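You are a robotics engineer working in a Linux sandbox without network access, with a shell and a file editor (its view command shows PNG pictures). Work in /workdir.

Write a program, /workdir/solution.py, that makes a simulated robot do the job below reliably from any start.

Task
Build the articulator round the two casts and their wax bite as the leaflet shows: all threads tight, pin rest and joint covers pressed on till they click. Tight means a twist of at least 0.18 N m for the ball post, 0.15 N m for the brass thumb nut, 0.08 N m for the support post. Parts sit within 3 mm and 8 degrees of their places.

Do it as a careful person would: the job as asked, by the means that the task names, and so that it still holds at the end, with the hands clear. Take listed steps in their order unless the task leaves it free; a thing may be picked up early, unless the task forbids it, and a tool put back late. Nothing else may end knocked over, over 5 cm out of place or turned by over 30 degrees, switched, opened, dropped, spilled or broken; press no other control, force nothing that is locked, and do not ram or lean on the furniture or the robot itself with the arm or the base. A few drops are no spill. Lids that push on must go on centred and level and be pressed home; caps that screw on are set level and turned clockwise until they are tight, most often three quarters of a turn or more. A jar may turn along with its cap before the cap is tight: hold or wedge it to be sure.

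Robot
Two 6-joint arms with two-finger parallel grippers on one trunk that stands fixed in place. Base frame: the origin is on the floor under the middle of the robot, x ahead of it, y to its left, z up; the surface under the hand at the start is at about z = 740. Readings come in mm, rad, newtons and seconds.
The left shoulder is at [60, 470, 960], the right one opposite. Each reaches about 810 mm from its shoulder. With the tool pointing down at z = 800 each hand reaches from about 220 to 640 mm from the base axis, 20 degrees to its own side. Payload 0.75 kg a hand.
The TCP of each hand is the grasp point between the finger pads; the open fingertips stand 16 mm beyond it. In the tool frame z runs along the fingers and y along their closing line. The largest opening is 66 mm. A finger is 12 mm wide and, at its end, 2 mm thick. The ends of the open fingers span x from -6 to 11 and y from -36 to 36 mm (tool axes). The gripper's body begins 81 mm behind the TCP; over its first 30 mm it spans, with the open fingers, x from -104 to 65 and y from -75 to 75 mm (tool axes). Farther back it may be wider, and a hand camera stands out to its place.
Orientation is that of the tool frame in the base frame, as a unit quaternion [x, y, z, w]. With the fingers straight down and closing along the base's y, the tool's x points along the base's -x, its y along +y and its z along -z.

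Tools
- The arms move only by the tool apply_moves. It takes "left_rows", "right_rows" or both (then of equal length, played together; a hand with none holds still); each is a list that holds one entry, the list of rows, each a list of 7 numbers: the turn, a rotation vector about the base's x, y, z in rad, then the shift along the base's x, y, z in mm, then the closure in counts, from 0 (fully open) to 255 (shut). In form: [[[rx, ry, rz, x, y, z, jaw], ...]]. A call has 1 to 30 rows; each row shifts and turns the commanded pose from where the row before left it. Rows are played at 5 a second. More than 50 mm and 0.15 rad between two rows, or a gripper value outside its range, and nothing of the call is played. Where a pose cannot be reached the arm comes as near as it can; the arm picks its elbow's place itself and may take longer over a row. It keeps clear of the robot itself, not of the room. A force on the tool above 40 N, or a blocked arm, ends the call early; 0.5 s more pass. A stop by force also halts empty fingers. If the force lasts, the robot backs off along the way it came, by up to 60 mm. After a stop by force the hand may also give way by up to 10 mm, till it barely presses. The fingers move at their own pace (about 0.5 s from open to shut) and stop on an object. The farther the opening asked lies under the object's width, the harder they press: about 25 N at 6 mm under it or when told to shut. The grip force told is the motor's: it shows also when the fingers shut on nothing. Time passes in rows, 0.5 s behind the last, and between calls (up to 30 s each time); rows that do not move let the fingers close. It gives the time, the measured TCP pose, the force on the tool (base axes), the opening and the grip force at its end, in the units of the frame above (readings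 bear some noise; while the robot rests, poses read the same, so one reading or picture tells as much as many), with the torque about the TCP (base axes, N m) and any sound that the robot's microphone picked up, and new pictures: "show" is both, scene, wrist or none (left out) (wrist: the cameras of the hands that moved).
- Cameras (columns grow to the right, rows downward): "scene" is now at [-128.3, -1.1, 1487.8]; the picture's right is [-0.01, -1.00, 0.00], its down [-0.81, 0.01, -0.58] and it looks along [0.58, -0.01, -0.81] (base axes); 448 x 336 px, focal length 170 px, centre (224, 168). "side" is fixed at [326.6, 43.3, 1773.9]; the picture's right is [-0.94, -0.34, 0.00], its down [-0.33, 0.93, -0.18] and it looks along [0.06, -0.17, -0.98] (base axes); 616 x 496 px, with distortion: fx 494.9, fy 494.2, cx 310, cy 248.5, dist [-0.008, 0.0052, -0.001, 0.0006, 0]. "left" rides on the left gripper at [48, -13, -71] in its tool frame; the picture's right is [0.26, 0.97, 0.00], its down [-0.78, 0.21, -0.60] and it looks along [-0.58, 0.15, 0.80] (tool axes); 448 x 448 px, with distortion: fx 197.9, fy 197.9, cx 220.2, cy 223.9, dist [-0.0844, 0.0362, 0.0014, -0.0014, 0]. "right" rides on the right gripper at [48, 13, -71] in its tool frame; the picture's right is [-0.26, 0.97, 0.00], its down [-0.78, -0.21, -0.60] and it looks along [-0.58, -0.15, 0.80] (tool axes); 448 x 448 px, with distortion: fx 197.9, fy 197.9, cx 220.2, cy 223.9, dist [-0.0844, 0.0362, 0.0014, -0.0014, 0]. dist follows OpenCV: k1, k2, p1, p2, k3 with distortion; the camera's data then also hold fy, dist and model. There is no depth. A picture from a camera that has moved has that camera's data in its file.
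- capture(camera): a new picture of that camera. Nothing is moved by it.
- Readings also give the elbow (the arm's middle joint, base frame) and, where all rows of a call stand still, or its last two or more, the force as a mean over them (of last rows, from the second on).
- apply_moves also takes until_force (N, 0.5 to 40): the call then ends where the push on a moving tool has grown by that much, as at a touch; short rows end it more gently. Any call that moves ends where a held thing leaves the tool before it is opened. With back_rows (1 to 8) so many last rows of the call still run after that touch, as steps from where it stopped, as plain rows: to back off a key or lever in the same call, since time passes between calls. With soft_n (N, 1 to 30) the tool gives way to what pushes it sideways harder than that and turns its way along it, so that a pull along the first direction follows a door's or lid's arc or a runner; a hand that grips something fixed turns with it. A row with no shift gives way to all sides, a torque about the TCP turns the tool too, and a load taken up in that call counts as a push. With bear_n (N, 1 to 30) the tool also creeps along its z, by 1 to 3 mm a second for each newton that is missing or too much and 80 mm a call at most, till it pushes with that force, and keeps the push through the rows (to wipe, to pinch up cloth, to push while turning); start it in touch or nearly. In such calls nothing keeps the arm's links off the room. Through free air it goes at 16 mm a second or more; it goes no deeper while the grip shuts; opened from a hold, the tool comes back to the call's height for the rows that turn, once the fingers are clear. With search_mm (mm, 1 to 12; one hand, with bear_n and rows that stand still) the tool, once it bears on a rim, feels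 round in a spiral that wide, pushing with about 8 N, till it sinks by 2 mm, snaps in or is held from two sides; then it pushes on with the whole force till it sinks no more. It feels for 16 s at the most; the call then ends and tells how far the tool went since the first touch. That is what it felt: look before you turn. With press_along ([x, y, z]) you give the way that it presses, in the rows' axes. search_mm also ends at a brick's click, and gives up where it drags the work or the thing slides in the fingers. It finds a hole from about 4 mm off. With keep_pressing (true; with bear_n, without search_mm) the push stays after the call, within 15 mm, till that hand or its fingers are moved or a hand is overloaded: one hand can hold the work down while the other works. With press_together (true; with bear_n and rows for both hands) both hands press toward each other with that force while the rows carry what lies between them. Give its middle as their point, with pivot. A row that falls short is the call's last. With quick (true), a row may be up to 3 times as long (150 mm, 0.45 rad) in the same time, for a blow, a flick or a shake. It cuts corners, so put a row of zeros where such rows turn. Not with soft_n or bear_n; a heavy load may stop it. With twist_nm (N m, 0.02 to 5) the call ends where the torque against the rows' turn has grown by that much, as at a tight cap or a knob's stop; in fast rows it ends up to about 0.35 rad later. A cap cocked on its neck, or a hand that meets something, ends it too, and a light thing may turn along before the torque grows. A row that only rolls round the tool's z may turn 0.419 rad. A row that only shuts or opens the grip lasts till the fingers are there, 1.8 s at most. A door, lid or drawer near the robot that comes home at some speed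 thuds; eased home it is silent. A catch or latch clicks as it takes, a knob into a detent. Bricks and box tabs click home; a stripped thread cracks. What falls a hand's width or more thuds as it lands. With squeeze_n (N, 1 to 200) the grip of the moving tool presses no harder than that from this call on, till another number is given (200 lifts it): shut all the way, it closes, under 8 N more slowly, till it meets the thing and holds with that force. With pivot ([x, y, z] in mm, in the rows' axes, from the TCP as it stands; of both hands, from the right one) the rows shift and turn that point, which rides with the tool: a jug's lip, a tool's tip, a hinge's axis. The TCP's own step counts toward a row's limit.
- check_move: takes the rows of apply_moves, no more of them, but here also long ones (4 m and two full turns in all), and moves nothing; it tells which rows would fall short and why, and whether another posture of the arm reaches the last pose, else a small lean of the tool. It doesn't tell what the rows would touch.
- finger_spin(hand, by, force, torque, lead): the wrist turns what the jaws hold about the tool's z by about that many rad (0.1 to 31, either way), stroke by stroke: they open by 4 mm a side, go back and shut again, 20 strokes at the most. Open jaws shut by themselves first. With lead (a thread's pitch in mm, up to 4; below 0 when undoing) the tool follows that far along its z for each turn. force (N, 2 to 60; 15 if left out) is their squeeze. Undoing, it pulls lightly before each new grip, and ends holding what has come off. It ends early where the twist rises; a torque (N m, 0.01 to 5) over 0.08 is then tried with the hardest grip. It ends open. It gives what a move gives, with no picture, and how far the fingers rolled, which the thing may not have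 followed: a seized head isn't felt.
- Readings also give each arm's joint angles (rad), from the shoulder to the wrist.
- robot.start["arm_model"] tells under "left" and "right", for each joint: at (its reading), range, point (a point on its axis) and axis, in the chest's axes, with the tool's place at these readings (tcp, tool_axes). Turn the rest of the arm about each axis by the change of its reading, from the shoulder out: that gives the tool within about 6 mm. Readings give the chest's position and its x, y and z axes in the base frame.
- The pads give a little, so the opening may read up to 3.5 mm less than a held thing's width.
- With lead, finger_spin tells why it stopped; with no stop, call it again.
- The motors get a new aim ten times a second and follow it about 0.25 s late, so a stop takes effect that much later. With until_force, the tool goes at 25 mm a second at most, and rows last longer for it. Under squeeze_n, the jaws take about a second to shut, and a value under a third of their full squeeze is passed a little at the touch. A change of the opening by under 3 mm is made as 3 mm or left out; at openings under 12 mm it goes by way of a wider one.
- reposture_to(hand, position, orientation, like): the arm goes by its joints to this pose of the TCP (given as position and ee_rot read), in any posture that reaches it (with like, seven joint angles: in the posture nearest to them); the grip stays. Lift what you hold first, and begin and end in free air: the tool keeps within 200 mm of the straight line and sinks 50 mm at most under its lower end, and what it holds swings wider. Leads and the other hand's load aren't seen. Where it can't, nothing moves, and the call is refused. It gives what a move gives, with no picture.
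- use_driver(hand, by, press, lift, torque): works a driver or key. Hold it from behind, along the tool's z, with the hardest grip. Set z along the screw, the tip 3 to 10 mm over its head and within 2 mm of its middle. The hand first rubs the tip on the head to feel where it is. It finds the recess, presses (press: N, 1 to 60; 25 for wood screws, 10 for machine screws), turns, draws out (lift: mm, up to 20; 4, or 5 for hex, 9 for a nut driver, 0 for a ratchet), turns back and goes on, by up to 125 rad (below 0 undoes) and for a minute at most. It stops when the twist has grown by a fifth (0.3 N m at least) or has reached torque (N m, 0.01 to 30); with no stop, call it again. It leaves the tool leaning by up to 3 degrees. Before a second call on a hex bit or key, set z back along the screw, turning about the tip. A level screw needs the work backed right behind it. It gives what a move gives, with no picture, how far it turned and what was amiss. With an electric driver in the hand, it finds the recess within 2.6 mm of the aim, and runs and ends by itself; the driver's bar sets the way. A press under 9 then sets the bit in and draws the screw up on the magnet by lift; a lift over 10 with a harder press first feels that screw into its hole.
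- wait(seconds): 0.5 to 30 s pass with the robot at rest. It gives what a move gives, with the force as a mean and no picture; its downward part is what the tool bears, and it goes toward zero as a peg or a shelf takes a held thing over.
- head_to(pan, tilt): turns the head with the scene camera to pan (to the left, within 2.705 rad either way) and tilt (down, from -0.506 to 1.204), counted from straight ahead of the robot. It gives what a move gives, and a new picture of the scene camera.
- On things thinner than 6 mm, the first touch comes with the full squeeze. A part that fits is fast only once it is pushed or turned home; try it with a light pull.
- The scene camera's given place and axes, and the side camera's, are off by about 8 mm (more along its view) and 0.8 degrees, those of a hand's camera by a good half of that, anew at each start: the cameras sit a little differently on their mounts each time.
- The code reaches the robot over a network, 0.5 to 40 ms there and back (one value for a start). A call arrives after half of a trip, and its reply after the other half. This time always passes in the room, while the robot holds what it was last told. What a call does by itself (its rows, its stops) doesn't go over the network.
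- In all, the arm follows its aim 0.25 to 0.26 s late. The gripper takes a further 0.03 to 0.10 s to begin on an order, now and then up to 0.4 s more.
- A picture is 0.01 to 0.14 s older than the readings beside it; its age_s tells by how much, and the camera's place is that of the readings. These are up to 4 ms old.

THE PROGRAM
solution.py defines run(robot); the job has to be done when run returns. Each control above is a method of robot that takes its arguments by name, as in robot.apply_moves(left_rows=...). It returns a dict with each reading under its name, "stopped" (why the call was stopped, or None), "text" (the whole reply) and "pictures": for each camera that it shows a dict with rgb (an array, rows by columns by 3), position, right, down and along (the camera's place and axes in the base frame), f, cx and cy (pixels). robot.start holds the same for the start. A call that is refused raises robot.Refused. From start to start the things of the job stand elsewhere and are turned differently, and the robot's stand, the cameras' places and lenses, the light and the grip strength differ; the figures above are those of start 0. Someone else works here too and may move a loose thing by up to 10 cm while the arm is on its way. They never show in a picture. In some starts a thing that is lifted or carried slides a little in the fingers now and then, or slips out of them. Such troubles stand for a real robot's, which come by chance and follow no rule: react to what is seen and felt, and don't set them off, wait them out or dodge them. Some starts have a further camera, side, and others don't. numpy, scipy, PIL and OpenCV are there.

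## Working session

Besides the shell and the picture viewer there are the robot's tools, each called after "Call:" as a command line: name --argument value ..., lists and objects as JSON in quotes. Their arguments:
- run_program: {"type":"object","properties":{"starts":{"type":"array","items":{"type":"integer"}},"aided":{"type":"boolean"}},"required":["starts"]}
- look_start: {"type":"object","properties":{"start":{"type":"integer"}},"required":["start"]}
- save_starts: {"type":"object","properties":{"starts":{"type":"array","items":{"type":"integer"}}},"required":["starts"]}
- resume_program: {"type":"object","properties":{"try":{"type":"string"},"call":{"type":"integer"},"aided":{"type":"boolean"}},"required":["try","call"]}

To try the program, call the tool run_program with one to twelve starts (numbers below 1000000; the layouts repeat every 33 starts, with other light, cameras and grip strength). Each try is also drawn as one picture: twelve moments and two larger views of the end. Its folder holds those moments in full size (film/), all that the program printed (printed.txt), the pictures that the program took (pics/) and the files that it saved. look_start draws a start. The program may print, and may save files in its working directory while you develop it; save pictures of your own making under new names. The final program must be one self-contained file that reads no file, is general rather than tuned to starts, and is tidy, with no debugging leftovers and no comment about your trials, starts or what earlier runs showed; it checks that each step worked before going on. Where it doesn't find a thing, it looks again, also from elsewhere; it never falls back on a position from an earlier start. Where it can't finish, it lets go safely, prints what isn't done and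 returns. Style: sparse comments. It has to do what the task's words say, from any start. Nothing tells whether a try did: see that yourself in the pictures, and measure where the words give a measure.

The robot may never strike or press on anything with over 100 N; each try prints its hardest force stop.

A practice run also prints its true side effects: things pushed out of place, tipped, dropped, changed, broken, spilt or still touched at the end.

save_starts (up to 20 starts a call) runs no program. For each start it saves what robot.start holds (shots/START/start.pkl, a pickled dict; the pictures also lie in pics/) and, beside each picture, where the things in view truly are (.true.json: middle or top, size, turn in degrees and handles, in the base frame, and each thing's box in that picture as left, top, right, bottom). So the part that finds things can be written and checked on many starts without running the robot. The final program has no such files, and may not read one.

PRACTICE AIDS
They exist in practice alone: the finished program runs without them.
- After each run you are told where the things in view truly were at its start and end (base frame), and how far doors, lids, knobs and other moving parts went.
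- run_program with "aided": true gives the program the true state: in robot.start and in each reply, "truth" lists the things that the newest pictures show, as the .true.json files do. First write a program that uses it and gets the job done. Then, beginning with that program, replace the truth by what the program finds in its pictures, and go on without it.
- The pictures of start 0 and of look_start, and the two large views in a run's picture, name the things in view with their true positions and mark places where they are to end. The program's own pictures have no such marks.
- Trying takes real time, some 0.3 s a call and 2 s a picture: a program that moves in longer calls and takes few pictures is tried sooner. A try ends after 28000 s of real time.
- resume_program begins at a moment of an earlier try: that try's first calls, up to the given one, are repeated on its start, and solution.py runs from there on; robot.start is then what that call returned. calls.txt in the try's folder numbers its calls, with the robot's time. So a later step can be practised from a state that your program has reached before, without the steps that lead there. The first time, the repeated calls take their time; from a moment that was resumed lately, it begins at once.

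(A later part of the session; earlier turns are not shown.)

```bash
cd /workdir; cat src/g_finder.py src/h_planner.py
```

```text
# ---------------------------------------------------------------- finding parts

# What gives a part away: its colours, their middle and their area. Then how many turns and which tilts to try,
# and the least marks for a find: outline found, colour overlap, share in view, bench round it, no foreign colour.
Sign = namedtuple('Sign', 'colours middle area turns tilts marks', defaults=[1, [0], (0.65, 0.6, 0.6, 0.45, 0.8)])
BRASS, STEEL = ['brass', 'yellow'], ['white', 'black']
SIGNS = {
    'green': Sign(['green'], (0, 0, 8), 2500), 'red': Sign(['red'], (0, 0, 7), 2400),
    'rest': Sign(['orange'], (0, 0, 9), 1100), 'upper': Sign(['sky'], (0, 2, 18), 2900, 24),
    'lower': Sign(BRASS, (0, 2, 11), 2900, 24), 'wax': Sign(['pink'], (0, -3, 6), 1700, 24),
    'base': Sign(['blue'], (0, 14, 10), 12500, 120), 'bar': Sign(['blue'], (0, 0, 7), 3800, 60),
    'arm': Sign(['blue'], (0, 27, 6), 7500, 120),
    'plaster': Sign(['white'], (0, 2, 12), 2700, 24, marks=(0.52, 0.68, 0.8, 0.6, 0.9)),
    'nut': Sign(BRASS, (0, 0, 7), 800), 'ball': Sign(BRASS, (0, 0, 9), 650), 'cover': Sign(['black'], (0, 0, 8), 700),
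    'pin': Sign(['red'], (0, 0, 121), 350, marks=(0.6, 0.55, 0.8, 0, 0.8)),
    'pillar': Sign(['black'], (0, 0, 70), 55, marks=(0.5, 0.35, 0.9, 0.1, 0.9)),
    'support': Sign(['black'], (0, 0, 38), 110, marks=(0.62, 0.3, 0.9, 0.75, 0.9)),
}
LYING = {kind: SIGNS[kind]._replace(turns=24, tilts=[90]) for kind in ('rest', 'nut', 'cover')}
LYING.update(ball=Sign(BRASS, (0, 0, 10), 600, 24, [90, 112]),
             pin=Sign(['red'], (0, 0, 121), 350, 120, [87], (0.5, 0.5, 0.6, 0, 0.7)),
             pillar=Sign(STEEL, (0, 0, 35), 1200, 48, [90], (0.5, 0.18, 0.65, 0.5, 0.8)),
             support=Sign(STEEL, (0, 0, 18), 450, 24, [90], (0.55, 0.35, 0.8, 0.4, 0.8)))
LYING.update({kind: SIGNS[kind]._replace(area=2000, turns=24, tilts=tilts) for kind, tilts in dict(
    green=[180, 169, 90], red=[138, 90], lower=[180, -112, -90],
    plaster=[180, 167, -167, -90], upper=[180, 167, -167, -69, -90]).items()})
BUILT_BASE = Sign(['orange'], (0, NOSE_Y, 24), 1100, 120)
COUNTS = {kind: 2 if kind in ('plaster', 'ball', 'cover', 'pillar') else 1 for kind in SIGNS}
HOLDER_FLOOR = 6.0
PLAIN = ['table', 'blue', 'sky', 'green', 'red', 'orange', 'pink', 'yellow', 'brass', 'white', 'black']


def resting(shape, yaw, tilt, floor=TABLE):
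    """The pose over the origin in which a part, tilted about its x, touches the floor."""
    R = rot(Z * yaw) @ rot(X * tilt)
    return pose(R, Z * (floor - (shape.corners @ R[2]).min()))


class Finder:
    """Finds parts on the bench in one view and adds them to the belief."""

    def __init__(self, view):
        self.view, self.belief, self.picture = view, view.belief, view.picture
        columns, rows = self.picture.size
        self.rays = self.picture.rays(np.mgrid[:rows, :columns][::-1].transpose(1, 2, 0)).reshape(rows, columns, 3)
        hands = cast(view.scene()[len(self.belief.bodies):], self.rays[::2, ::2].reshape(-1, 3))[3] >= 0
        hands = cv2.resize(hands.reshape(rows // 2, -1).astype(np.uint8), (columns, rows))
        self.hidden = cv2.dilate(hands, np.ones((3, 3))) > 0
        ground = self.ground(self.rays, TABLE)[..., :2]
        bench = ((ground > BENCH[0] + 60) & (ground < BENCH[1] - 110)).all(-1) & ~self.hidden
        colours = self.picture.soft - np.median(self.picture.soft[bench if bench.sum() > 500 else ~self.hidden], 0)
        self.brightness, index = colours[..., 0], np.array([COLOUR_INDEX[name] for name in PLAIN])
        cost = [(((colours - COLOURS[i]) / COLOUR_SPREADS[i]) ** 2).sum(-1) + 2 * np.log(COLOUR_SPREADS[i]).sum()
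                for i in index]
        self.colour = np.where(self.hidden, COLOUR_INDEX['hand'], index[np.argmin(cost, 0)])

    def ground(self, rays, height):
        camera = self.view.camera
        way = rays @ camera[:3, :3].T
        return camera[:3, 3] + way * ((height - camera[2, 3]) / np.minimum(way[..., 2], -1e-3))[..., None]

    def bench(self):
        """Which cells of the bench grid are bench top, going by this view and by what is known."""
        points = carry(inv(self.view.camera), np.pad(BENCH_GRID, ((0, 0), (0, 0), (0, 1)), constant_values=TABLE))
        pixels = self.picture.project(points)
        bare = cv2.erode(np.float32(self.colour == COLOUR_INDEX['table']), np.ones((3, 3)))
        seen = (self.picture.sample(pixels, bare) > 0.99) & self.picture.inside(pixels) & (points[..., 2] < 400)
        closed = cv2.morphologyEx(np.uint8(seen | self.belief.bench), cv2.MORPH_CLOSE, np.ones((13, 13)), borderValue=0)
        return (closed > 0) & (BENCH_GRID[..., 0] < LEAFLET_X)

    def size_ratio(self, sign, ray, pixels):
        """How large a patch along this ray is against the sign's area; zero off the bench."""
        place = self.ground(ray, TABLE + (10 if sign.tilts[0] else sign.middle[2]))
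        scale = carry(inv(self.view.camera), place)[2] / self.picture.focal[0]
        on_bench = (place[:2] > BENCH[0]).all() and (place[:2] < BENCH[1]).all() and 0.2 < scale < 1.7
        return on_bench * pixels * scale ** 2 / sign.area

    def without_greys(self, mask):
        """Takes the holders out of a mask of whitish things, and the leaflet, which plaster and steel outshine."""
        holders = [(shape, inv(self.view.camera) @ T) for shape, T in self.belief.holders]
        mask[mask > 0] = cast(holders, self.rays[mask > 0])[3] < 0
        labels, x = cv2.connectedComponents(mask)[1], self.ground(self.rays, TABLE)[..., 0]
        leaflet = np.isin(labels, np.unique(labels[(mask > 0) & (x > BENCH[1, 0] + 80)])) & (x < BENCH[1, 0] + 200)
        if leaflet.any():
            mask[leaflet] = self.brightness[leaflet] > np.median(self.brightness[leaflet]) + 0.09
        return mask

    def blobs(self, sign):
        """Patches of a sign's colours that no known part explains, each with the ray through its middle."""
        mask = np.isin(self.colour, [COLOUR_INDEX[name] for name in sign.colours]).astype(np.uint8)
        mask = cv2.morphologyEx(mask, cv2.MORPH_OPEN, np.ones((2, 2)))
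        if 'white' in sign.colours and mask.any():
            mask = self.without_greys(mask)
        _, labels, stats, centres = cv2.connectedComponentsWithStats(mask)
        known = self.view.scene()
        for number in np.flatnonzero(stats[1:, 4] >= 12) + 1:
            if not 0.35 < self.size_ratio(sign, self.picture.rays(centres[number])[0], stats[number, 4]) < 12:
                continue
            blob = labels == number
            blob[labels == number] = cast(known, self.rays[blob])[3] < 0
            if blob.sum() > 0.15 * stats[number, 4]:
                ray = self.picture.rays(np.argwhere(blob).mean(0)[::-1])[0]
                if (0.35 if blob.sum() > 0.5 * stats[number, 4] else 0.6) < self.size_ratio(sign, ray, blob.sum()) < 3.2:
                    yield blob, ray

    def floor(self, kind, sign, ray):
        """The height of what the part stands on: the bench, or its holder."""
        place = self.ground(ray, TABLE + HOLDER_FLOOR + sign.middle[2])
        gaps = [np.linalg.norm((T[:3, 3] - place)[:2]) for _, T in self.belief.holders]
        return TABLE + HOLDER_FLOOR * (kind in HOLDERS and not sign.tilts[0] and min(gaps, default=0) < 20)

    def plans(self, kind, sign, blob, ray):
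        """Poses worth trying: a flat part's plan is matched to the blob, others are turned on the spot."""
        yaws = np.arange(sign.turns) * (np.pi if kind == 'bar' else 2 * np.pi) / sign.turns - np.pi / 2
        if sign.colours != ['blue']:
            poses = [resting(SHAPES[kind], yaw, tilt * DEG, self.floor(kind, sign, ray))
                     for yaw, tilt in product(yaws, sign.tilts)]
            return [pose(p=self.ground(ray, carry(T, sign.middle)[2]) - carry(T, sign.middle)) @ T for T in poses]
        grid = self.ground(ray, TABLE + sign.middle[2]) + 2 * np.mgrid[:1, -90:91, -90:91][::-1, 0].transpose(1, 2, 0)
        pixels = self.picture.project(carry(inv(self.view.camera), grid))
        evidence = self.picture.sample(pixels, np.where(self.hidden, 0, blob * 2 - 1.0)) * self.picture.inside(pixels, 0)
        found = []
        for yaw in yaws:
            T, plan = turn(Z, yaw) @ pose(p=np.negative(sign.middle)), np.zeros((121, 121), np.float32)
            for solid in SHAPES[kind].solids:
                cv2.fillConvexPoly(plan, cv2.convexHull(np.int32(carry(T, solid.corners)[:, :2] * 8 + 960)), 1, 8, 4)
            _, score, _, at = cv2.minMaxLoc(cv2.matchTemplate(np.float32(evidence), plan, cv2.TM_CCORR))
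            found.append((score, pose(p=grid[at[1] + 60, at[0] + 60]) @ T))
        return [T for _, T in sorted(found, key=lambda entry: -entry[0])[:5]]

    def best_pose(self, kind, sign, blob, ray):
        camera, hands = self.view.camera, self.view.scene()[len(self.belief.bodies):]
        best = 0, None
        for T in self.plans(kind, sign, blob, ray):
            place = carry(T, sign.middle)
            reach = int(np.clip(40 * SHAPES[kind].high[0] / carry(inv(camera), place)[2], 6 if sign.tilts[0] else 3, 8))
            shifts = np.mgrid[-reach:reach + 1, -reach:reach + 1].reshape(2, -1).T
            edges = Edges(self.picture, [(SHAPES[kind], inv(camera) @ T)] + hands, [0])
            if len(edges.owner) >= 10:
                score = edges.search(shifts)
                if score.max() > best[0]:
                    pixel = self.picture.project(carry(inv(camera), place)) + shifts[score.argmax()]
                    best = score.max(), pose(p=self.ground(self.picture.rays(pixel)[0], place[2]) - place) @ T
        return best

    def agreement(self, body, sign, blob):
        """Overlap of the blob with the body's colour, share in view, share of bench round it, share of its own colours."""
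        scene = self.view.scene()
        corners = self.picture.project(carry(scene[self.belief.bodies.index(body)][1], body.shape.corners))
        low, high = np.clip([corners.min(0) - 8, corners.max(0) + 9], 0, self.picture.size).astype(int)
        box = np.s_[low[1]:high[1], low[0]:high[0]]
        size = self.colour[box].shape
        if not min(size):
            return 0, 0, 0, 0
        _, colour, _, owner = cast(scene, self.rays[box].reshape(-1, 3))
        own = (owner == self.belief.bodies.index(body)).reshape(size)
        names = sign.colours + ['hole'] * (body.kind == 'pillar') + ['steel'] * (sign.colours == STEEL)
        drawn = own & np.isin(colour, [COLOUR_INDEX[name] for name in names]).reshape(size)
        overlap = (drawn & blob[box]).sum() / max(drawn.sum() + (blob.sum() - (own & blob[box]).sum()), 1)
        inside = self.picture.inside(corners, 0)
        seen = inside.sum() - self.hidden[tuple(corners[inside].astype(int).T[::-1])].sum()
        ring = cv2.dilate(np.uint8(own), np.ones((13, 13))) > cv2.dilate(np.uint8(own), np.ones((5, 5)))
        ring &= (owner < 0).reshape(size)
        dull = [COLOUR_INDEX[name] for name in names + ['table', 'white', 'black', 'hand']]
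        foreign = (own & ~np.isin(self.colour[box], dull)).sum() / max(own.sum(), 1)
        bench = (self.colour[box][ring] == COLOUR_INDEX['table']).sum() / max(ring.sum(), 1)
        if 'white' in sign.colours and body.pose[0, 3] > LEAFLET_X:
            overlap, bench = overlap + 0.15, bench + 0.3
        if DEBUG and own.any(): print('   shine', np.percentile(self.brightness[box][own], (10, 50, 90)), np.median(self.brightness[box][ring]))
        if sign.colours == STEEL and own.any() and ring.any():  # Unlike a shadow, steel has a highlight.
            overlap *= np.percentile(self.brightness[box][own], 90) > np.median(self.brightness[box][ring]) + 0.12
        return overlap, seen / len(corners), bench, 1 - foreign

    def try_out(self, kind, sign, T, blob):
        """Adds a part at this pose to the belief and fits it. Returns it with its marks."""
        body = Body(kind, T)
        self.belief.add(body, spread(2, 1.5, 4, 8) if sign.tilts[0] else spread(2, 0.1, 0.1, 8))
        self.tie_to_camera(body)
        self.view.settle([body], 5)
        return body, np.r_[body.fit or 0, self.agreement(body, sign, blob)]

    def find(self, kind, fallen):
        """Adds the most convincing new part of this kind to the belief and returns it, or None."""
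        passed, before = [], self.belief.state()
        for sign in (SIGNS[kind], LYING[kind]) if fallen else (SIGNS[kind],):
            for blob, ray in self.blobs(sign):
                score, T = self.best_pose(kind, sign, blob, ray)
                if score > 0.3 and (not sign.tilts[0] or self.bench()[cells(np.minimum(T[:3, 3], LEAFLET_X - 15))]):
                    body, marks = self.try_out(kind, sign, T, blob)
                    if DEBUG: print('   try', kind, np.round(body.pose[:2, 3]), round(np.arccos(body.pose[2, 2]) / DEG), round(score, 2), marks)
                    self.belief.remove(body)
                    self.belief.restore(before)
                    if (marks + 0.1 * (kind in self.belief.elusive) > sign.marks).all():
                        passed.append((score + fallen * marks[:2].sum(), sign, T, blob))
        return self.try_out(kind, *max(passed, key=itemgetter(0))[1:])[0] if passed else None

    def wrong_way(self, body, earlier):
        """Whether a part with like ends lies the other way round: by a cap's dark hollow, or by how it lay earlier."""
        T, radius, height = inv(self.view.camera) @ body.pose, body.shape.high[0], body.shape.height
        facing = -unit(T[:3, 3]) @ T[:3, 2]
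        if body.kind not in CAPS or abs(facing) < 0.35:
            return (body.kind in CAPS or abs(body.pose[2, 2]) < 0.5) and body.pose[:3, 2] @ earlier[:3, 2] < 0
        rings = [np.c_[circle(r, n=20), np.full(20, height * (facing > 0))] for r in (3.5, radius - 2)]
        middle, rim = np.median(self.picture.sample(self.picture.project(carry(T, rings)), self.picture.soft[..., 0]), 1)
        return (rim - middle > 0.2) == (facing > 0)

    def find_built(self, base):
        """Looks for a base that has parts on it, by its pin rest."""
        for blob, ray in list(self.blobs(BUILT_BASE)):
            before, (score, T) = self.belief.state(), self.best_pose('base', BUILT_BASE, blob, ray)
            if base.lost and score > 0.15:
                self.belief.reset(base, Bench, T, spread(1, 0.1, 0.1, 1))
                self.tie_to_camera(base)
                self.view.recover(base)
                if base.lost:
                    self.belief.restore(before)

    def find_missing(self):
        """Looks for every kind of which a part is unknown or lost. A find takes the nearest lost one's place."""
        for body in self.belief.bodies:
            if body.lost and any(other.parent is body for other in self.belief.bodies):
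                self.find_built(body)
        for kind, count in COUNTS.items():
            while True:
                own = [body for body in self.belief.bodies if body.kind == kind]
                lost = [body for body in own if body.lost and not isinstance(body.parent, Arm)]
                new = self.find(kind, any(body.fallen for body in lost)) if lost or len(own) < count else None
                if new is None:
                    break
                lost.sort(key=lambda body: np.linalg.norm(between(body.pose, new.pose)[:3]))
                if len(own) == count or (lost and np.linalg.norm(between(lost[0].pose, new.pose)[:3]) < 20):
                    if lost[0].fallen and kind in (*CAPS, 'plaster') and self.wrong_way(new, lost[0].pose):
                        new.local = new.local @ shift(z=17) @ turn(Y, np.pi)
                    self.belief.replace(lost[0], new)

    def tie_to_camera(self, body):
        """A new body's place on the bench is only as sure as the camera that saw it."""
        ray = body.pose[:3, 3] - self.view.camera[:3, 3]
        slide = np.zeros((6, 6))
        slide[[0, 1, 5], [0, 1, 5]] = 1
        slide[:2, 2] = -ray[:2] / ray[2]
        F = np.eye(len(self.belief.P))
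        F[body.slot] -= slide @ self.belief.relative(body, self.view.arm, Bench.pose)
        F[np.ix_(body.slot, body.slot)] = np.eye(6)
        self.belief.P = F @ self.belief.P @ F.T


DEBUG = False


# ---------------------------------------------------------------- choosing grips and free spots

Handle = namedtuple('Handle', 'y tips width turns')
HANDLES = {
    'rest': Handle(0, 4, 34, 1), 'pillar': Handle(0, 48, 20, 1),
    'bar': Handle(0, 3, 24, 1), 'ball': Handle(0, 4.5, 25.5, 1), 'green': Handle(0, 2.5, 56, 12),
    'plaster': Handle(6, 5, 58, 2), 'lower': Handle(6, 3.5, 58, 2), 'wax': Handle(10, 2.5, 58, 2),
    'upper': Handle(6, 13, 58, 2), 'red': Handle(0, 2.5, 56, 12), 'arm': Handle(28, 2.5, 27, 2),
    'support': Handle(0, 7, 18, 1), 'nut': Handle(0, 5.5, 29.5, 1), 'pin': Handle(0, 114, 16, 1),
    'cover': Handle(0, 4.5, 25.5, 1),
}
ARM_BOSS = Handle(NOSE_Y, 12, 19.6, 24)
NOWHERE = np.zeros((0, 2))
SETTLES_FROM = {'pin': [0], 'pillar': [0], 'support': [0, 12], 'green': [0, 60, 68, 75], 'red': [0, 40, 50, 60],
                **dict.fromkeys(CASTS, [-25])}
LEANS = np.array([0, 10, -10, 18, -20, 26, 33, 40, 46]) * DEG
HAND_CLOUD = np.vstack([PALM.cloud, carry(shift(y=8), FINGERS[1].cloud), carry(shift(y=-8), FINGERS[-1].cloud)])[::5]
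HAND_CORNERS = np.vstack([PALM.corners, carry(shift(y=33), FINGERS[1].corners), carry(shift(y=-33), FINGERS[-1].corners)])


def spins(kind):
    """The turns that leave a part alike."""
    count = 24 if kind in ROUND else 2 if kind in ('bar', 'green', 'red') else 1
    return [turn(Z, 2 * np.pi * k / count) for k in range(count)]


def hand_clearance(T, opening, points):
    local = carry(inv(T), points)
    local = local[(np.abs(local - (-20, 0, -110)) < (115, 105, 160)).all(1)]
    folded = np.c_[local[:, 0], np.abs(local[:, 1]) - opening / 2, local[:, 2]]
    return min(FINGERS[1].distance(folded[local[:, 2] > -100]), PALM.distance(local[local[:, 2] < -30]), 30)


def behind_bench(T, width):
    """How far the hand reaches into the space where the leaflet leans, behind a part of that width."""
    corners = carry(T, HAND_CORNERS)
    return (corners[:, 0] - 0.42 * (corners[:, 2] - TABLE)).max() - max(LEAFLET_X, T[0, 3] + max(22, width / 2 + 3))


Plan = namedtuple('Plan', 'cost arm handle grip spin way', defaults=[None] * 5)


class Planner:
    """Works on the parts as they stand now, for the moving of one of them."""

    def __init__(self, belief, body, handle=None, also=(), skip=()):
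        self.belief, self.body, self.handle = belief, body, handle or body and HANDLES[body.kind]
        things = [(other.shape, other.pose) for other in belief.bodies
                  if other not in (body, *skip) and not isinstance(other.parent, Arm)] + belief.holders
        self.points = np.vstack([*(carry(T, shape.cloud) for shape, T in things), *also, np.zeros((1, 3))])

    def cost(self, arm, T, lift):
        """What speaks against this tool pose and the way straight up from it."""
        cost = 0
        for pose_ in (T, shift(z=lift) @ T):
            q = arm.joints_at(pose_)
            if q is None or (q < JOINT_MIN).any() or (q > JOINT_MAX).any():
                return np.inf
            cost += 0.1 * q[5] ** 2 + 0.15 * q[3] ** 2 + 4 * max(0.95 - q[2], 0) + 2 * max(0.6 - q[4], 0)
        if behind_bench(T, self.handle.width) > 0 or carry(T, PALM.corners)[:, 2].min() < TABLE + 8:
            return np.inf
        near = self.points[np.linalg.norm(self.points - T[:3, 3], axis=1) < 260]
        above = near[near[:, 2] > carry(T, (3, 0, 16))[2] + 1.5]
        opening = min(self.handle.width + 16, OPEN)
        room = min(hand_clearance(shift(z=h) @ T, opening, above) for h in np.arange(0, lift + 30, 15))
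        return np.inf if room < 1.5 else cost + 12 / room

    def best_spin(self, arm, T, grip, lift):
        return min(((self.cost(arm, T @ spin @ grip, lift), spin) for spin in spins(self.body.kind)), key=itemgetter(0))

    def grips(self, upright):
        """Tool poses in the part's frame, with what speaks against each."""
        kind, handle = self.body.kind, self.handle
        for lean, k in product(LEANS[:1 if upright else None], range(handle.turns)):
            R = downward(2 * np.pi * k / handle.turns + np.pi / 2 * (kind != 'bar'), lean)
            height = handle.tips + 5 * np.cos(lean) + 5.5 * abs(np.sin(lean))
            grip = pose(R, [0, handle.y, height] - R @ PAD)
            if PALM.distance(carry(inv(grip), self.body.shape.corners)) > 5:
                yield grip, 4 * abs(lean) + 3 * (k and handle.turns == 2)

    def picks(self, arm, start, upright=False):
        """The grips that can be taken on the part at this pose, each with its cost and the spin that suits it."""
        found = []
        for grip, cost in self.grips(upright):
            extra, spin = self.best_spin(arm, start, grip, 40)
            if extra < np.inf:
                found.append((cost + extra, grip, spin))
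        return found

    def plan(self, arm, picks, goal, lift=40):
        """The best way to bring the part to the goal with one of these picks, or None."""
        best = Plan(np.inf)
        for cost, grip, spin in picks:
            if cost < best.cost:
                extra, goal_spin = self.best_spin(arm, goal, grip, lift)
                if cost + extra < best.cost:
                    best = Plan(cost + extra, arm, self.handle, spin @ grip, goal_spin @ inv(spin))
        return best if best.arm else None

    def free_spots(self, bench, keep_clear):
        """Poses on bare bench that leave room round the part, with a cost for being cramped or far."""
        body, tree = self.body, cKDTree(np.vstack([self.points[:, :2], keep_clear]))
        outline = body.shape.cloud[::5] * (1, 1, 0)
        spots = []
        for yaw in yaw_of(body.pose) + np.array([0] if body.kind in ROUND else [0, -25, 25, -50, 50]) * DEG:
            offsets = carry(turn(Z, yaw), outline)[:, :2]
            for place in BENCH_GRID[::2, ::2][bench[::2, ::2]]:
                if bench[cells(place + offsets)].all():
                    room = tree.query(place + offsets)[0].min()
                    if room > 14:
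                        way = np.linalg.norm(place - body.pose[:2, 3]) + 60 * abs(yaw - yaw_of(body.pose))
                        spots.append((60 / min(room, 45) + way / 150, pose(rot(Z * yaw), [*place, TABLE])))
        return sorted(spots, key=lambda spot: spot[0])


class Righting(Planner):
    """Plans for a part that has fallen over: the fingers close level and may lean any way to its axis."""

    def grips(self, upright):
        if self.handle is not HANDLES[self.body.kind]:
            yield pose(rot(X * np.pi / 2), Z * self.handle.width / 2) @ pose(p=-PAD), 0
            return
        yaws = (90, -90) if self.body.kind in CASTS else (90,)
        for yaw, lean in product(yaws, range(-180, 180, 8 if self.body.kind in ROUND else 3)):
            R = downward(yaw * DEG, lean * DEG)
            yield pose(R, (0, self.handle.y, self.handle.tips + 3) - R @ PAD), 0

    def cost(self, arm, T, lift):
        lower_tip = carry(T, FINGERTIPS)[2] - abs(T[2, 1]) * (self.handle.width / 2 + 10)
        if abs(T[2, 1]) > (0.3 if lower_tip > TABLE + 2 else 0.132) or T[2, 2] > -0.45:
            return np.inf
        looking_up = max((T @ arm.mount)[2, 2] + 0.5, 0)
        return super().cost(arm, T, lift) + 3 * tilt_of(T) ** 2 + 10 * abs(T[2, 1]) + 4 * looking_up

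    def poses(self, place, tilt):
        """The part resting at that place with this tilt, turned every way that keeps it clear of the others."""
        shape = self.body.shape
        near = self.points[np.linalg.norm(self.points - place, axis=1) < 120]
        for yaw in np.arange(0, 360, 30 if tilt % 180 or self.body.kind not in ROUND else 360) * DEG:
            T = resting(shape, yaw, tilt * DEG, place[2])
            T = shift(*(place - carry(T, Z * shape.height / 2))[:2]) @ T
            if not tilt or shape.distance(carry(inv(T), near)) > 12:
                yield T

    def to_any(self, picks, goals):
        plans = [plan._replace(way=[goal @ plan.spin]) for goal in goals for arm in picks
                 if (plan := self.plan(arm, picks[arm], goal))]
        return min(plans, key=itemgetter(0), default=None)

    def first_of(self, picks, tilts, places):
        plans = (self.to_any(picks, self.poses(place, tilt)) for tilt, place in product(tilts, places))
        return next(filter(None, plans), None)

    def roomy_places(self):
        """Places spread over the bench, those with most room and at the right arm's easiest reach first."""
        tree, inland = cKDTree(self.points[:, :2]), cv2.erode(np.uint8(self.belief.bench), np.ones((9, 9))) > 0
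        places = [spot[:3, 3] for _, spot in self.free_spots(inland, NOWHERE)]
        places.sort(key=lambda place: abs(np.linalg.norm((place - SHOULDER['right'])[:2]) - 420) / 5
                    - min(tree.query(place[:2])[0], 70))
        chosen = []
        for place in places:
            if all(np.linalg.norm(place - other) > 50 for other in chosen):
                chosen.append(place)
        return chosen[:24]

    def roomier(self, picks, places):
        """A plan that lays the part, tilted as it is, where the right hand has the widest choice of grips."""
        T, sidewise = self.body.pose, Righting(self.belief, self.body)
        tilt = round(np.copysign(np.arccos(T[2, 2].clip(-1, 1)), T[2, 1]) / DEG)
        goals = [goal for place in places[:12] for goal in list(self.poses(place, tilt))[::2]]
        goals.sort(key=lambda goal: -len(sidewise.picks(self.belief.arms[-1], goal)))
        return next(filter(None, (self.to_any(picks, [goal]) for goal in goals)), None)

    def next_move(self):
        """A plan that stands the part up, or lays it where that can be done next, or just where there is more room."""
        body, arms, places = self.body, self.belief.arms, self.roomy_places()
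        home, tilts = [body.home[:3, 3]] * (body.kind == 'pin'), SETTLES_FROM.get(body.kind, (0, 15, 30))
        picks, sidewise = {arm: self.picks(arm, body.pose) for arm in arms}, Righting(self.belief, body)
        if not any(picks.values()):
            return None
        if plan := self.first_of(picks, tilts, home or places):
            return plan
        halfway = (-90, -103) if body.kind in CASTS else [90 if body.pose[2, 2] > -0.9 else 110] * (body.kind in ROUND)
        for tilt, place in product(halfway, places):
            for T in self.poses(place, tilt):
                if plan := self.to_any(picks, [T]):
                    later = T @ turn(X, (LYING[body.kind].tilts[-1] - tilt) * DEG)
                    if sidewise.first_of({arm: sidewise.picks(arm, later) for arm in arms}, tilts, home or [place]):
                        return plan
        return self.roomier(picks, places)
```

```bash
cd /workdir; cat src/i_rig.py src/j_handling.py
```

```text
# ---------------------------------------------------------------- moving and looking

PARKED = {'left': pose(downward(-0.3), [330, 330, 1000]), 'right': pose(downward(), [360, -480, 980])}


def jaw_for(opening):
    return int(np.clip(round(255 * (1 - opening / OPEN)), 0, 255))


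def way_length(A, B):
    step = between(A, B)
    return max(np.linalg.norm(step[:3]), 260 * np.linalg.norm(step[3:]))


def eased(length, pace, last):
    """Shares of a way for rows that speed up to `pace` mm and slow down to `last` mm."""
    done, step, shares = 0, pace / 4, []
    while done < length - 1e-6:
        step = min(pace, 2 * step, max((length - done) / 2, last))
        done = min(done + step, length)
        shares.append(done / length)
    return shares or [1]


class Rig:
    """The robot's calls, with the belief kept up to date."""

    def __init__(self, robot):
        self.robot, self.reply, self.active, self.heard = robot, robot.start, None, set()
        self.arms = {side: Arm(side, robot.start) for side in SHOULDER}
        self.belief = Belief(list(self.arms.values()))

    @property
    def clicked(self):
        return bool(self.heard & {'snap', 'click'})

    def call(self, name, **arguments):
        self.reply = getattr(self.robot, name)(**arguments)
        self.heard |= {sound for sound in ('snap', 'click', 'pop') if sound in self.reply.get('heard', '')}
        for arm in self.arms.values():
            before = arm.q
            arm.read(self.reply)
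            self.belief.fade(arm, before)
        return self.reply

    def sync(self, arm):
        """Makes the commanded pose known again, where a stop of either arm may have shifted it."""
        if arm.command is None or arm is not self.active:
            T = chain(arm.side, (arm.lead(arm.q, 0) + arm.lead(arm.q, 1)) / 2)[0]
            self.call('reposture_to', hand=arm.side, position=T[:3, 3].tolist(),
                      orientation=Rotation.from_matrix(T[:3, :3]).as_quat().tolist())
            arm.command, self.active = T, arm

    def play(self, arm, rows, picture=False, **options):
        """Plays the rows and tells whether all of them ran."""
        for first in range(0, len(rows), 30):
            show = {'show': 'wrist'} if picture and first + 30 >= len(rows) else {}
            self.call('apply_moves', **{arm.side + '_rows': [rows[first:first + 30]]}, **show, **options)
            stopped = self.reply['stopped']
            if stopped:
                arm.command = None
                self.call('wait', seconds=1)
            if arm.held is not None and (not 5 < arm.width < arm.held_width + 6 or 'left the tool' in str(stopped)):
                self.let_slip(arm)
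            if arm.held is not None and arm.width < arm.held_width - 4 and not arm.held.fallen:
                self.let_slide(arm)
            if arm.command is None:
                return False
        return True

    def let_slip(self, arm):
        """Notes that the held part is gone from the hand and lies somewhere below."""
        body, arm.held = arm.held, None
        floor = body.home[2, 3] if np.linalg.norm((body.pose - body.home)[:2, 3]) < 12 else TABLE
        self.belief.reset(body, Bench, pose(rot(Z * yaw_of(body.pose)), [*body.pose[:2, 3], floor]), spread(5, 0.1, 0.1, 5))
        body.lost, body.fallen = True, body.kind in LYING
        raise Trouble(f'the {body.kind} slipped out')

    def let_slide(self, arm):
        """Notes that the held part has slid down till the fingers caught it where it is thinner."""
        body, arm.held_width = arm.held, arm.width
        wider = np.abs(carry(body.local, body.shape.corners)[:, 1]) > arm.width / 2 + 2
        slide = body.shape.corners[wider, 2].max(initial=0) + 5 - carry(inv(body.local), FINGERTIPS)[2]
        body.local = body.local @ shift(z=-max(slide, 0))
        self.belief.loosen(body, spread(1, 2, 3))
        raise Trouble(f'the {body.kind} slid in the fingers')

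    def still(self, arm, count):
        return [[0, 0, 0, 0, 0, 0, arm.jaw]] * count

    def straight(self, arm, A, B, pace, last):
        path = [arm.joints_at(moved(A, between(A, B) * share)) for share in eased(way_length(A, B), pace, last)]
        if any(q is None for q in path):
            raise Trouble('out of reach')
        return path

    def follow(self, arm, path, look=False, free=True):
        """Runs through joint readings. In free air, what it misses by at the end teaches it the joints' lag."""
        self.sync(arm)
        if not self.play(arm, arm.rows_for(path, arm.jaw) + self.still(arm, 2), look):
            raise Blocked('a move was stopped')
        if free:
            arm.learn_lag(path[-1])
        return self.look(arm) if look else None

    def go(self, arm, T, pace=15, last=0.5, look=False, free=True):
        return self.follow(arm, self.straight(arm, arm.pose, T, pace, last), look, free)

    def push(self, arm, q, force, rows=5, look=False):
        """Aims the joints so far past q that the tool presses straight down there with about this force."""
        self.sync(arm)
        aim = arm.lead(q + arm.give(q, force), arm.give(q, 1) < 0 if force else arm.heading)
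        start, end = arm.command, chain(arm.side, aim)[0]
        steps = [row for share in np.linspace(0, 1, rows + 1)[1:]
                 for row in arm.rows_to(moved(start, between(start, end) * share), arm.jaw)]
        self.play(arm, steps + self.still(arm, 3), look)

    def look(self, arm):
        if arm.side not in self.reply['pictures']:
            self.reply['pictures'].update(self.robot.capture(camera=arm.side)['pictures'])
        view = View(self.belief, arm, Picture(self.reply['pictures'].pop(arm.side)))
        view.track()
        for body in self.belief.bodies:
            if body.lost and body.fit is not None:
                view.recover(body)
        return view

    def search(self, view):
        finder = Finder(view)
        finder.find_missing()
        return finder

    @staticmethod
    def raised(arm, T, height):
        """The pose at that height, drawn toward the shoulder as far as the reach demands."""
        T = shift(z=max(height - T[2, 3], 0)) @ T
        inward = unit((SHOULDER[arm.side] - T[:3, 3]) * (1, 1, 0))
        while (q := arm.joints_at(T)) is None or q[2] < 0.5:
            T = pose(p=3 * inward) @ T
        return T

    def travel(self, arm, T, look=True, pace=36):
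        """Goes up, across and down to a pose, no higher than the parts on the way demand."""
        points = Planner(self.belief, arm.held).points
        start, arm.command = arm.pose, None
        for height in max(start[2, 3], T[2, 3]) + np.arange(0, 201, 20):
            A, B = self.raised(arm, start, height), self.raised(arm, T, height)
            a, b = arm.joints_at(A), arm.joints_at(B)
            length = max(way_length(A, B), 330 * np.abs(b - a).max())
            across = [a + (b - a) * share for share in eased(length, pace, 3)]
            if all(self.room(arm, arm.pose_at(q), points) > np.clip(5 + way / 5, 0, 22) for q in across
                   if (way := np.linalg.norm(q - a) / np.linalg.norm(b - a + 1e-9) * length) < length - 1):
                break
        path = (self.straight(arm, start, A, 30, 8) if way_length(start, A) > 2 else []) + across
        path += self.straight(arm, B, T, 25, 1.5) if way_length(B, T) > 0.5 else [b]
        return self.follow(arm, path, look)

    @staticmethod
    def room(arm, T, points):
        points = points[np.linalg.norm(points - T[:3, 3], axis=1) < 270]
        room = min(hand_clearance(T, OPEN * (1 - arm.jaw / 255) if arm.held is None else arm.width, points),
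                   T[2, 3] - TABLE - 20, carry(T, PALM.corners)[:, 2].min() - TABLE)
        if arm.held is not None:
            shape, where = arm.held.shape, T @ arm.held.local
            local = carry(inv(where), points)
            room = min(room, np.maximum(shape.low - local, local - shape.high).max(1).min(initial=99),
                       where[2, 3] - TABLE)
        return room

    def set_jaws(self, arm, opening, look=False, **options):
        arm.jaw = jaw_for(opening)
        self.play(arm, self.still(arm, 4), look, **options)


# ---------------------------------------------------------------- picking up and putting down

SURVEY = [('right', 360, -480, 0, 0), ('right', 520, -450, 0, 0), ('right', 570, -400, 0, 25), ('right', 490, -190, 0, 20),
          ('right', 400, -150, 0, 0), ('left', 390, 110, 0, 0), ('left', 500, 150, 0, 15)]
MORE_VIEWS = [('right', x, y, yaw, 10) for yaw in (-50, 50) for x, y in ((330, -400), (500, -540), (530, -330), (420, -160))]
MORE_VIEWS += [('left', x, y, -45, 20) for x, y in ((330, 0), (480, 40), (500, 260), (350, 260))]
MORE_VIEWS += [('left', 410, 360, 0, 0), ('left', 570, 110, -25, 30), ('right', 600, -190, 15, 25)]
LIGHT_GRIP, FULL_GRIP = 4, 200
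LEAST_LIFT = {'pillar': 45, 'pin': 60}


class Handling(Rig):
    def note(self, *a):
        pass

    def give_way(self, arm):
        """Parks the other arm before this one sets to work."""
        for other in self.arms.values():
            if other is not arm and other.held is None and way_length(other.pose, PARKED[other.side]) > 40:
                other.jaw = 0
                self.travel(other, PARKED[other.side], look=False)

    def missing(self):
        return set(Counter(COUNTS) - Counter(body.kind for body in self.belief.bodies if not body.lost))

    def look_from(self, side, x, y, yaw, lean):
        arm = self.arms[side]
        self.give_way(arm)
        arm.jaw = 0
        return self.search(self.travel(arm, pose(downward(yaw * DEG, lean * DEG), (x, y, TABLE + 210))))

    def survey(self):
        for side in ('right', 'left'):
            arm = self.arms[side]
            arm.mount = fit_mount(arm.mount, [(Picture(self.reply['pictures'][side]), arm.width)])
        self.belief.bench = self.search(self.look(self.arms['right'])).bench()
        for number, view in enumerate(2 * (SURVEY + MORE_VIEWS)):
            if number == len(SURVEY + MORE_VIEWS):
                self.belief.elusive = self.missing()
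            if number < len(SURVEY) or self.missing():
                self.belief.bench = self.look_from(*view).bench()
        if self.missing():
            raise Trouble('not found: ' + ', '.join(sorted(self.missing())))
        self.belief.holders = [(HOLDERS[body.kind], shift(*body.pose[:2, 3], TABLE))
                               for body in self.belief.bodies if body.kind in HOLDERS]

    def seek(self, body, most=None):
        """Looks round until a lost part is found again, beginning near its last place. Tells whether it was."""
        near = sorted(SURVEY + MORE_VIEWS, key=lambda view: np.linalg.norm(body.pose[:2, 3] - view[1:3]))
        for view in near[:most]:
            if body.lost:
                self.look_from(*view)
        return not body.lost

    def look_over(self, place):
        """Looks again round a place, in case a part has been moved there."""
        for view in sorted(SURVEY, key=lambda view: np.linalg.norm(place - view[1:3]))[:3]:
            self.look_from(*view)
        for body in self.belief.bodies:
            if np.linalg.norm(body.pose[:2, 3] - place) < 300:
                self.seek(body, 3)

    def locate(self, body):
        if not self.seek(body):
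            if body.fallen or body.kind not in LYING:
                self.belief.elusive.add(body.kind)
            body.fallen = body.kind in LYING
            raise Trouble(f'the {body.kind} was not found again')

    def examine(self, body):
        """Looks from close by at a part that has fallen, to see which way up it is."""
        for swing in (0, 0.8, -0.8):
            self.locate(body)
            middle = carry(body.pose, Z * body.shape.height / 2)
            arm = min(self.arms.values(), key=lambda arm: np.linalg.norm(middle - SHOULDER[arm.side]))
            x, y, _ = middle - SHOULDER[arm.side]
            R = downward(np.arctan2(y, x), np.clip(np.hypot(x, y) - 500, 0, 160) / 4 * DEG) @ rot(Z * swing)
            T, points = pose(R, middle - 70 * R[:, 2]), Planner(self.belief, None).points
            arm.jaw = 0
            while self.room(arm, self.raised(arm, T, 0), points) < 18:
                T = T @ shift(z=-10)
            self.give_way(arm)
            view = self.travel(arm, self.raised(arm, T, 0))
            body.lost = True
            self.search(view)
            self.note('examined', arm, body, np.arccos(body.pose[2, 2]) / DEG, body.lost)
            if not body.lost:
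                return
        self.locate(body)

    def pick(self, body, choose, lift=30):
        """Takes hold of a part by the plan that `choose` makes for it as it then stands."""
        for _ in range(5):
            self.locate(body)
            plan, planned, ground = choose(), body.pose, body.parent
            if plan is None:
                return None
            arm = plan.arm
            self.give_way(arm)
            arm.jaw = jaw_for(min(plan.handle.width + 16, OPEN))
            view = self.travel(arm, self.raised(arm, shift(z=40) @ planned @ plan.grip, 0))
            self.search(view)
            if body.parent is not Bench and body.fit is not None and body.fit < body.least_fit / 2:
                view.recover(body)
                if body.lost:
                    body.fallen = body.kind in LYING
                    raise Trouble(f'the {body.kind} is not where it was left')
            view.spin(body)
            self.note('hover', arm, body)
            if body.lost or way_length(planned, body.pose) > 40 or np.linalg.norm(between(planned, body.pose)[:3]) > 8:
                continue
            if self.grasp(plan, body) and (not lift or self.lift(arm, max(lift, LEAST_LIFT.get(body.kind, 0)), ground)):
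                return plan
        raise Trouble(f'the {body.kind} could not be gripped')

    def lift(self, arm, height, ground):
        """Lifts the gripped part. One that has slid too far to clear its holder is set back. Tells whether it is held."""
        body, start = arm.held, arm.pose
        self.belief.loosen(body, spread(0.1, 0.1, 0.3, 0.3))
        self.belief.swing(body, 2 * (body.kind in HOLDERS))
        self.go(arm, shift(z=height) @ start, pace=8, last=2, look=True).spin(body, 0.3)
        self.note('lifted', arm, body, body.lost)
        if body.lost and body.kind in HOLDERS and not body.fallen:
            self.set_jaws(arm, 0, squeeze_n=LIGHT_GRIP)
            self.go(arm, start, pace=3, last=2, free=False)
            self.release(arm, ground)
        return arm.held is body

    def grasp(self, plan, body):
        arm = plan.arm
        self.go(arm, shift(z=min(body.shape.height - plan.handle.tips + 5, 20)) @ body.pose @ plan.grip, look=True)
        for tolerance in (0.7, 0.9, 1.2, 1.6, 2.2):
            if body.lost:
                break
            self.go(arm, body.pose @ plan.grip, pace=6, look=True)
            miss = between(arm.pose, body.pose @ plan.grip)
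            self.note('aim', arm, body, miss)
            if not body.lost and np.linalg.norm(miss[:3] * (1, 1, 0.6)) < tolerance * (1 if body.kind in SCREWED else 1.6):
                self.set_jaws(arm, 0, look=True, squeeze_n=LIGHT_GRIP if body.kind == 'wax' else FULL_GRIP)
                self.belief.loosen(body, spread(0.7, 0.05, 0.15, 1.5))
                self.look(arm)
                self.note('shut', arm, body)
                if abs(arm.width + 1.5 - plan.handle.width) < 4.5:
                    body.home = body.pose if body.parent is Bench and not body.fallen else body.home
                    self.belief.hand_over(body, arm, spread(0.05, 0.05, 0.1, 0.1))
                    arm.held, arm.held_width = body, arm.width
                    return True
                self.set_jaws(arm, min(plan.handle.width + 16, OPEN))
                break
        self.go(arm, shift(z=40) @ arm.pose, last=4, look=True)
        return False

    def tool_for(self, body, goal, height=0.0):
        return shift(z=height) @ goal @ inv(body.local)

    def release(self, arm, onto, rise=45):
        """Opens the hand, rises and looks at what it has left there."""
        body, arm.held = arm.held, None
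        self.belief.hand_over(body, onto, spread(0.6, 1.0, 1.0, 1.5))
        if onto is Bench and body.pose[2, 3] < TABLE + 4:
            level = pose(rot(Z * yaw_of(body.pose)), [*body.pose[:2, 3], TABLE])
            self.belief.expect(body, Bench, level, spread(9, 0.1, 0.1, 9))
        self.set_jaws(arm, min(arm.width + 12, OPEN))
        return self.go(arm, self.raised(arm, shift(z=rise) @ arm.pose, 0), last=4, look=True)

    def put_down(self, arm, goal):
        body = arm.held
        socket = goal[2, 3] > TABLE + 3
        self.travel(arm, self.tool_for(body, goal, 50 if socket else 14))
        with suppress(Blocked):
            self.go(arm, self.tool_for(body, goal, 44 if socket else 4), pace=5, last=1)
            self.go(arm, self.tool_for(body, goal, -3), pace=2, last=2, free=False)
        self.note('down', arm, body)
        self.release(arm, Bench)
        self.note('left', arm, body)

    def spare_place(self, arm):
        """Where to leave the held part: where it came from, but a pillar on the bench rather than on its narrow peg."""
        body, planner = arm.held, Planner(self.belief, arm.held)
        for _, spot in planner.free_spots(self.belief.bench, NOWHERE) if body.kind == 'pillar' else ():
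            if plan := planner.plan(arm, [(0, inv(body.local), np.eye(4))], spot):
                return spot @ plan.spin
        return body.home

    def tow(self, arm, way):
        """Slides the held part over the bench through these poses."""
        body, path = arm.held, []
        for A, B in zip(way, way[1:]):
            path += self.straight(arm, self.tool_for(body, A), self.tool_for(body, B), 7, 7)
        self.belief.loosen(body, spread(1, 0.5, 0.5))
        self.belief.swing(body, 4, body.local[:3, 2])
        self.follow(arm, path, free=False)
        self.release(arm, Bench).recover(body)
        self.note('tow', arm, body)

    def staging(self, body, seat, keep_clear=NOWHERE, also=()):
        """A plan that takes a part to a free spot, from which the right arm can bring it to its seat."""
        planner, later, right = Planner(self.belief, body), Planner(self.belief, body, also=also), self.arms['right']
        picks = {arm: planner.picks(arm, body.pose) for arm in self.arms.values()}
        found = []
        for cost, spot in planner.free_spots(self.belief.bench, keep_clear):
            if len(found) >= 8:
                break
            if np.linalg.norm((spot[:3, 3] - SHOULDER['right'])[:2]) > (560 if body.kind in SCREWED else 640):
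                continue
            plans = [plan for arm in picks if (plan := planner.plan(arm, picks[arm], spot))]
            onward = plans and later.plan(right, later.picks(right, spot, body.kind in SCREWED), seat)
            if onward:
                plan = min(plans, key=itemgetter(0))
                found.append(plan._replace(cost=cost + plan.cost + 2 * onward.cost, way=[spot @ plan.spin]))
        return min(found, key=itemgetter(0), default=None)

    def stage(self, body, *arguments):
        """Takes a part to a free spot. Tells whether it could."""
        plan = self.pick(body, lambda: self.staging(body, *arguments))
        if plan:
            self.put_down(plan.arm, plan.way[-1])
        return bool(plan)
```

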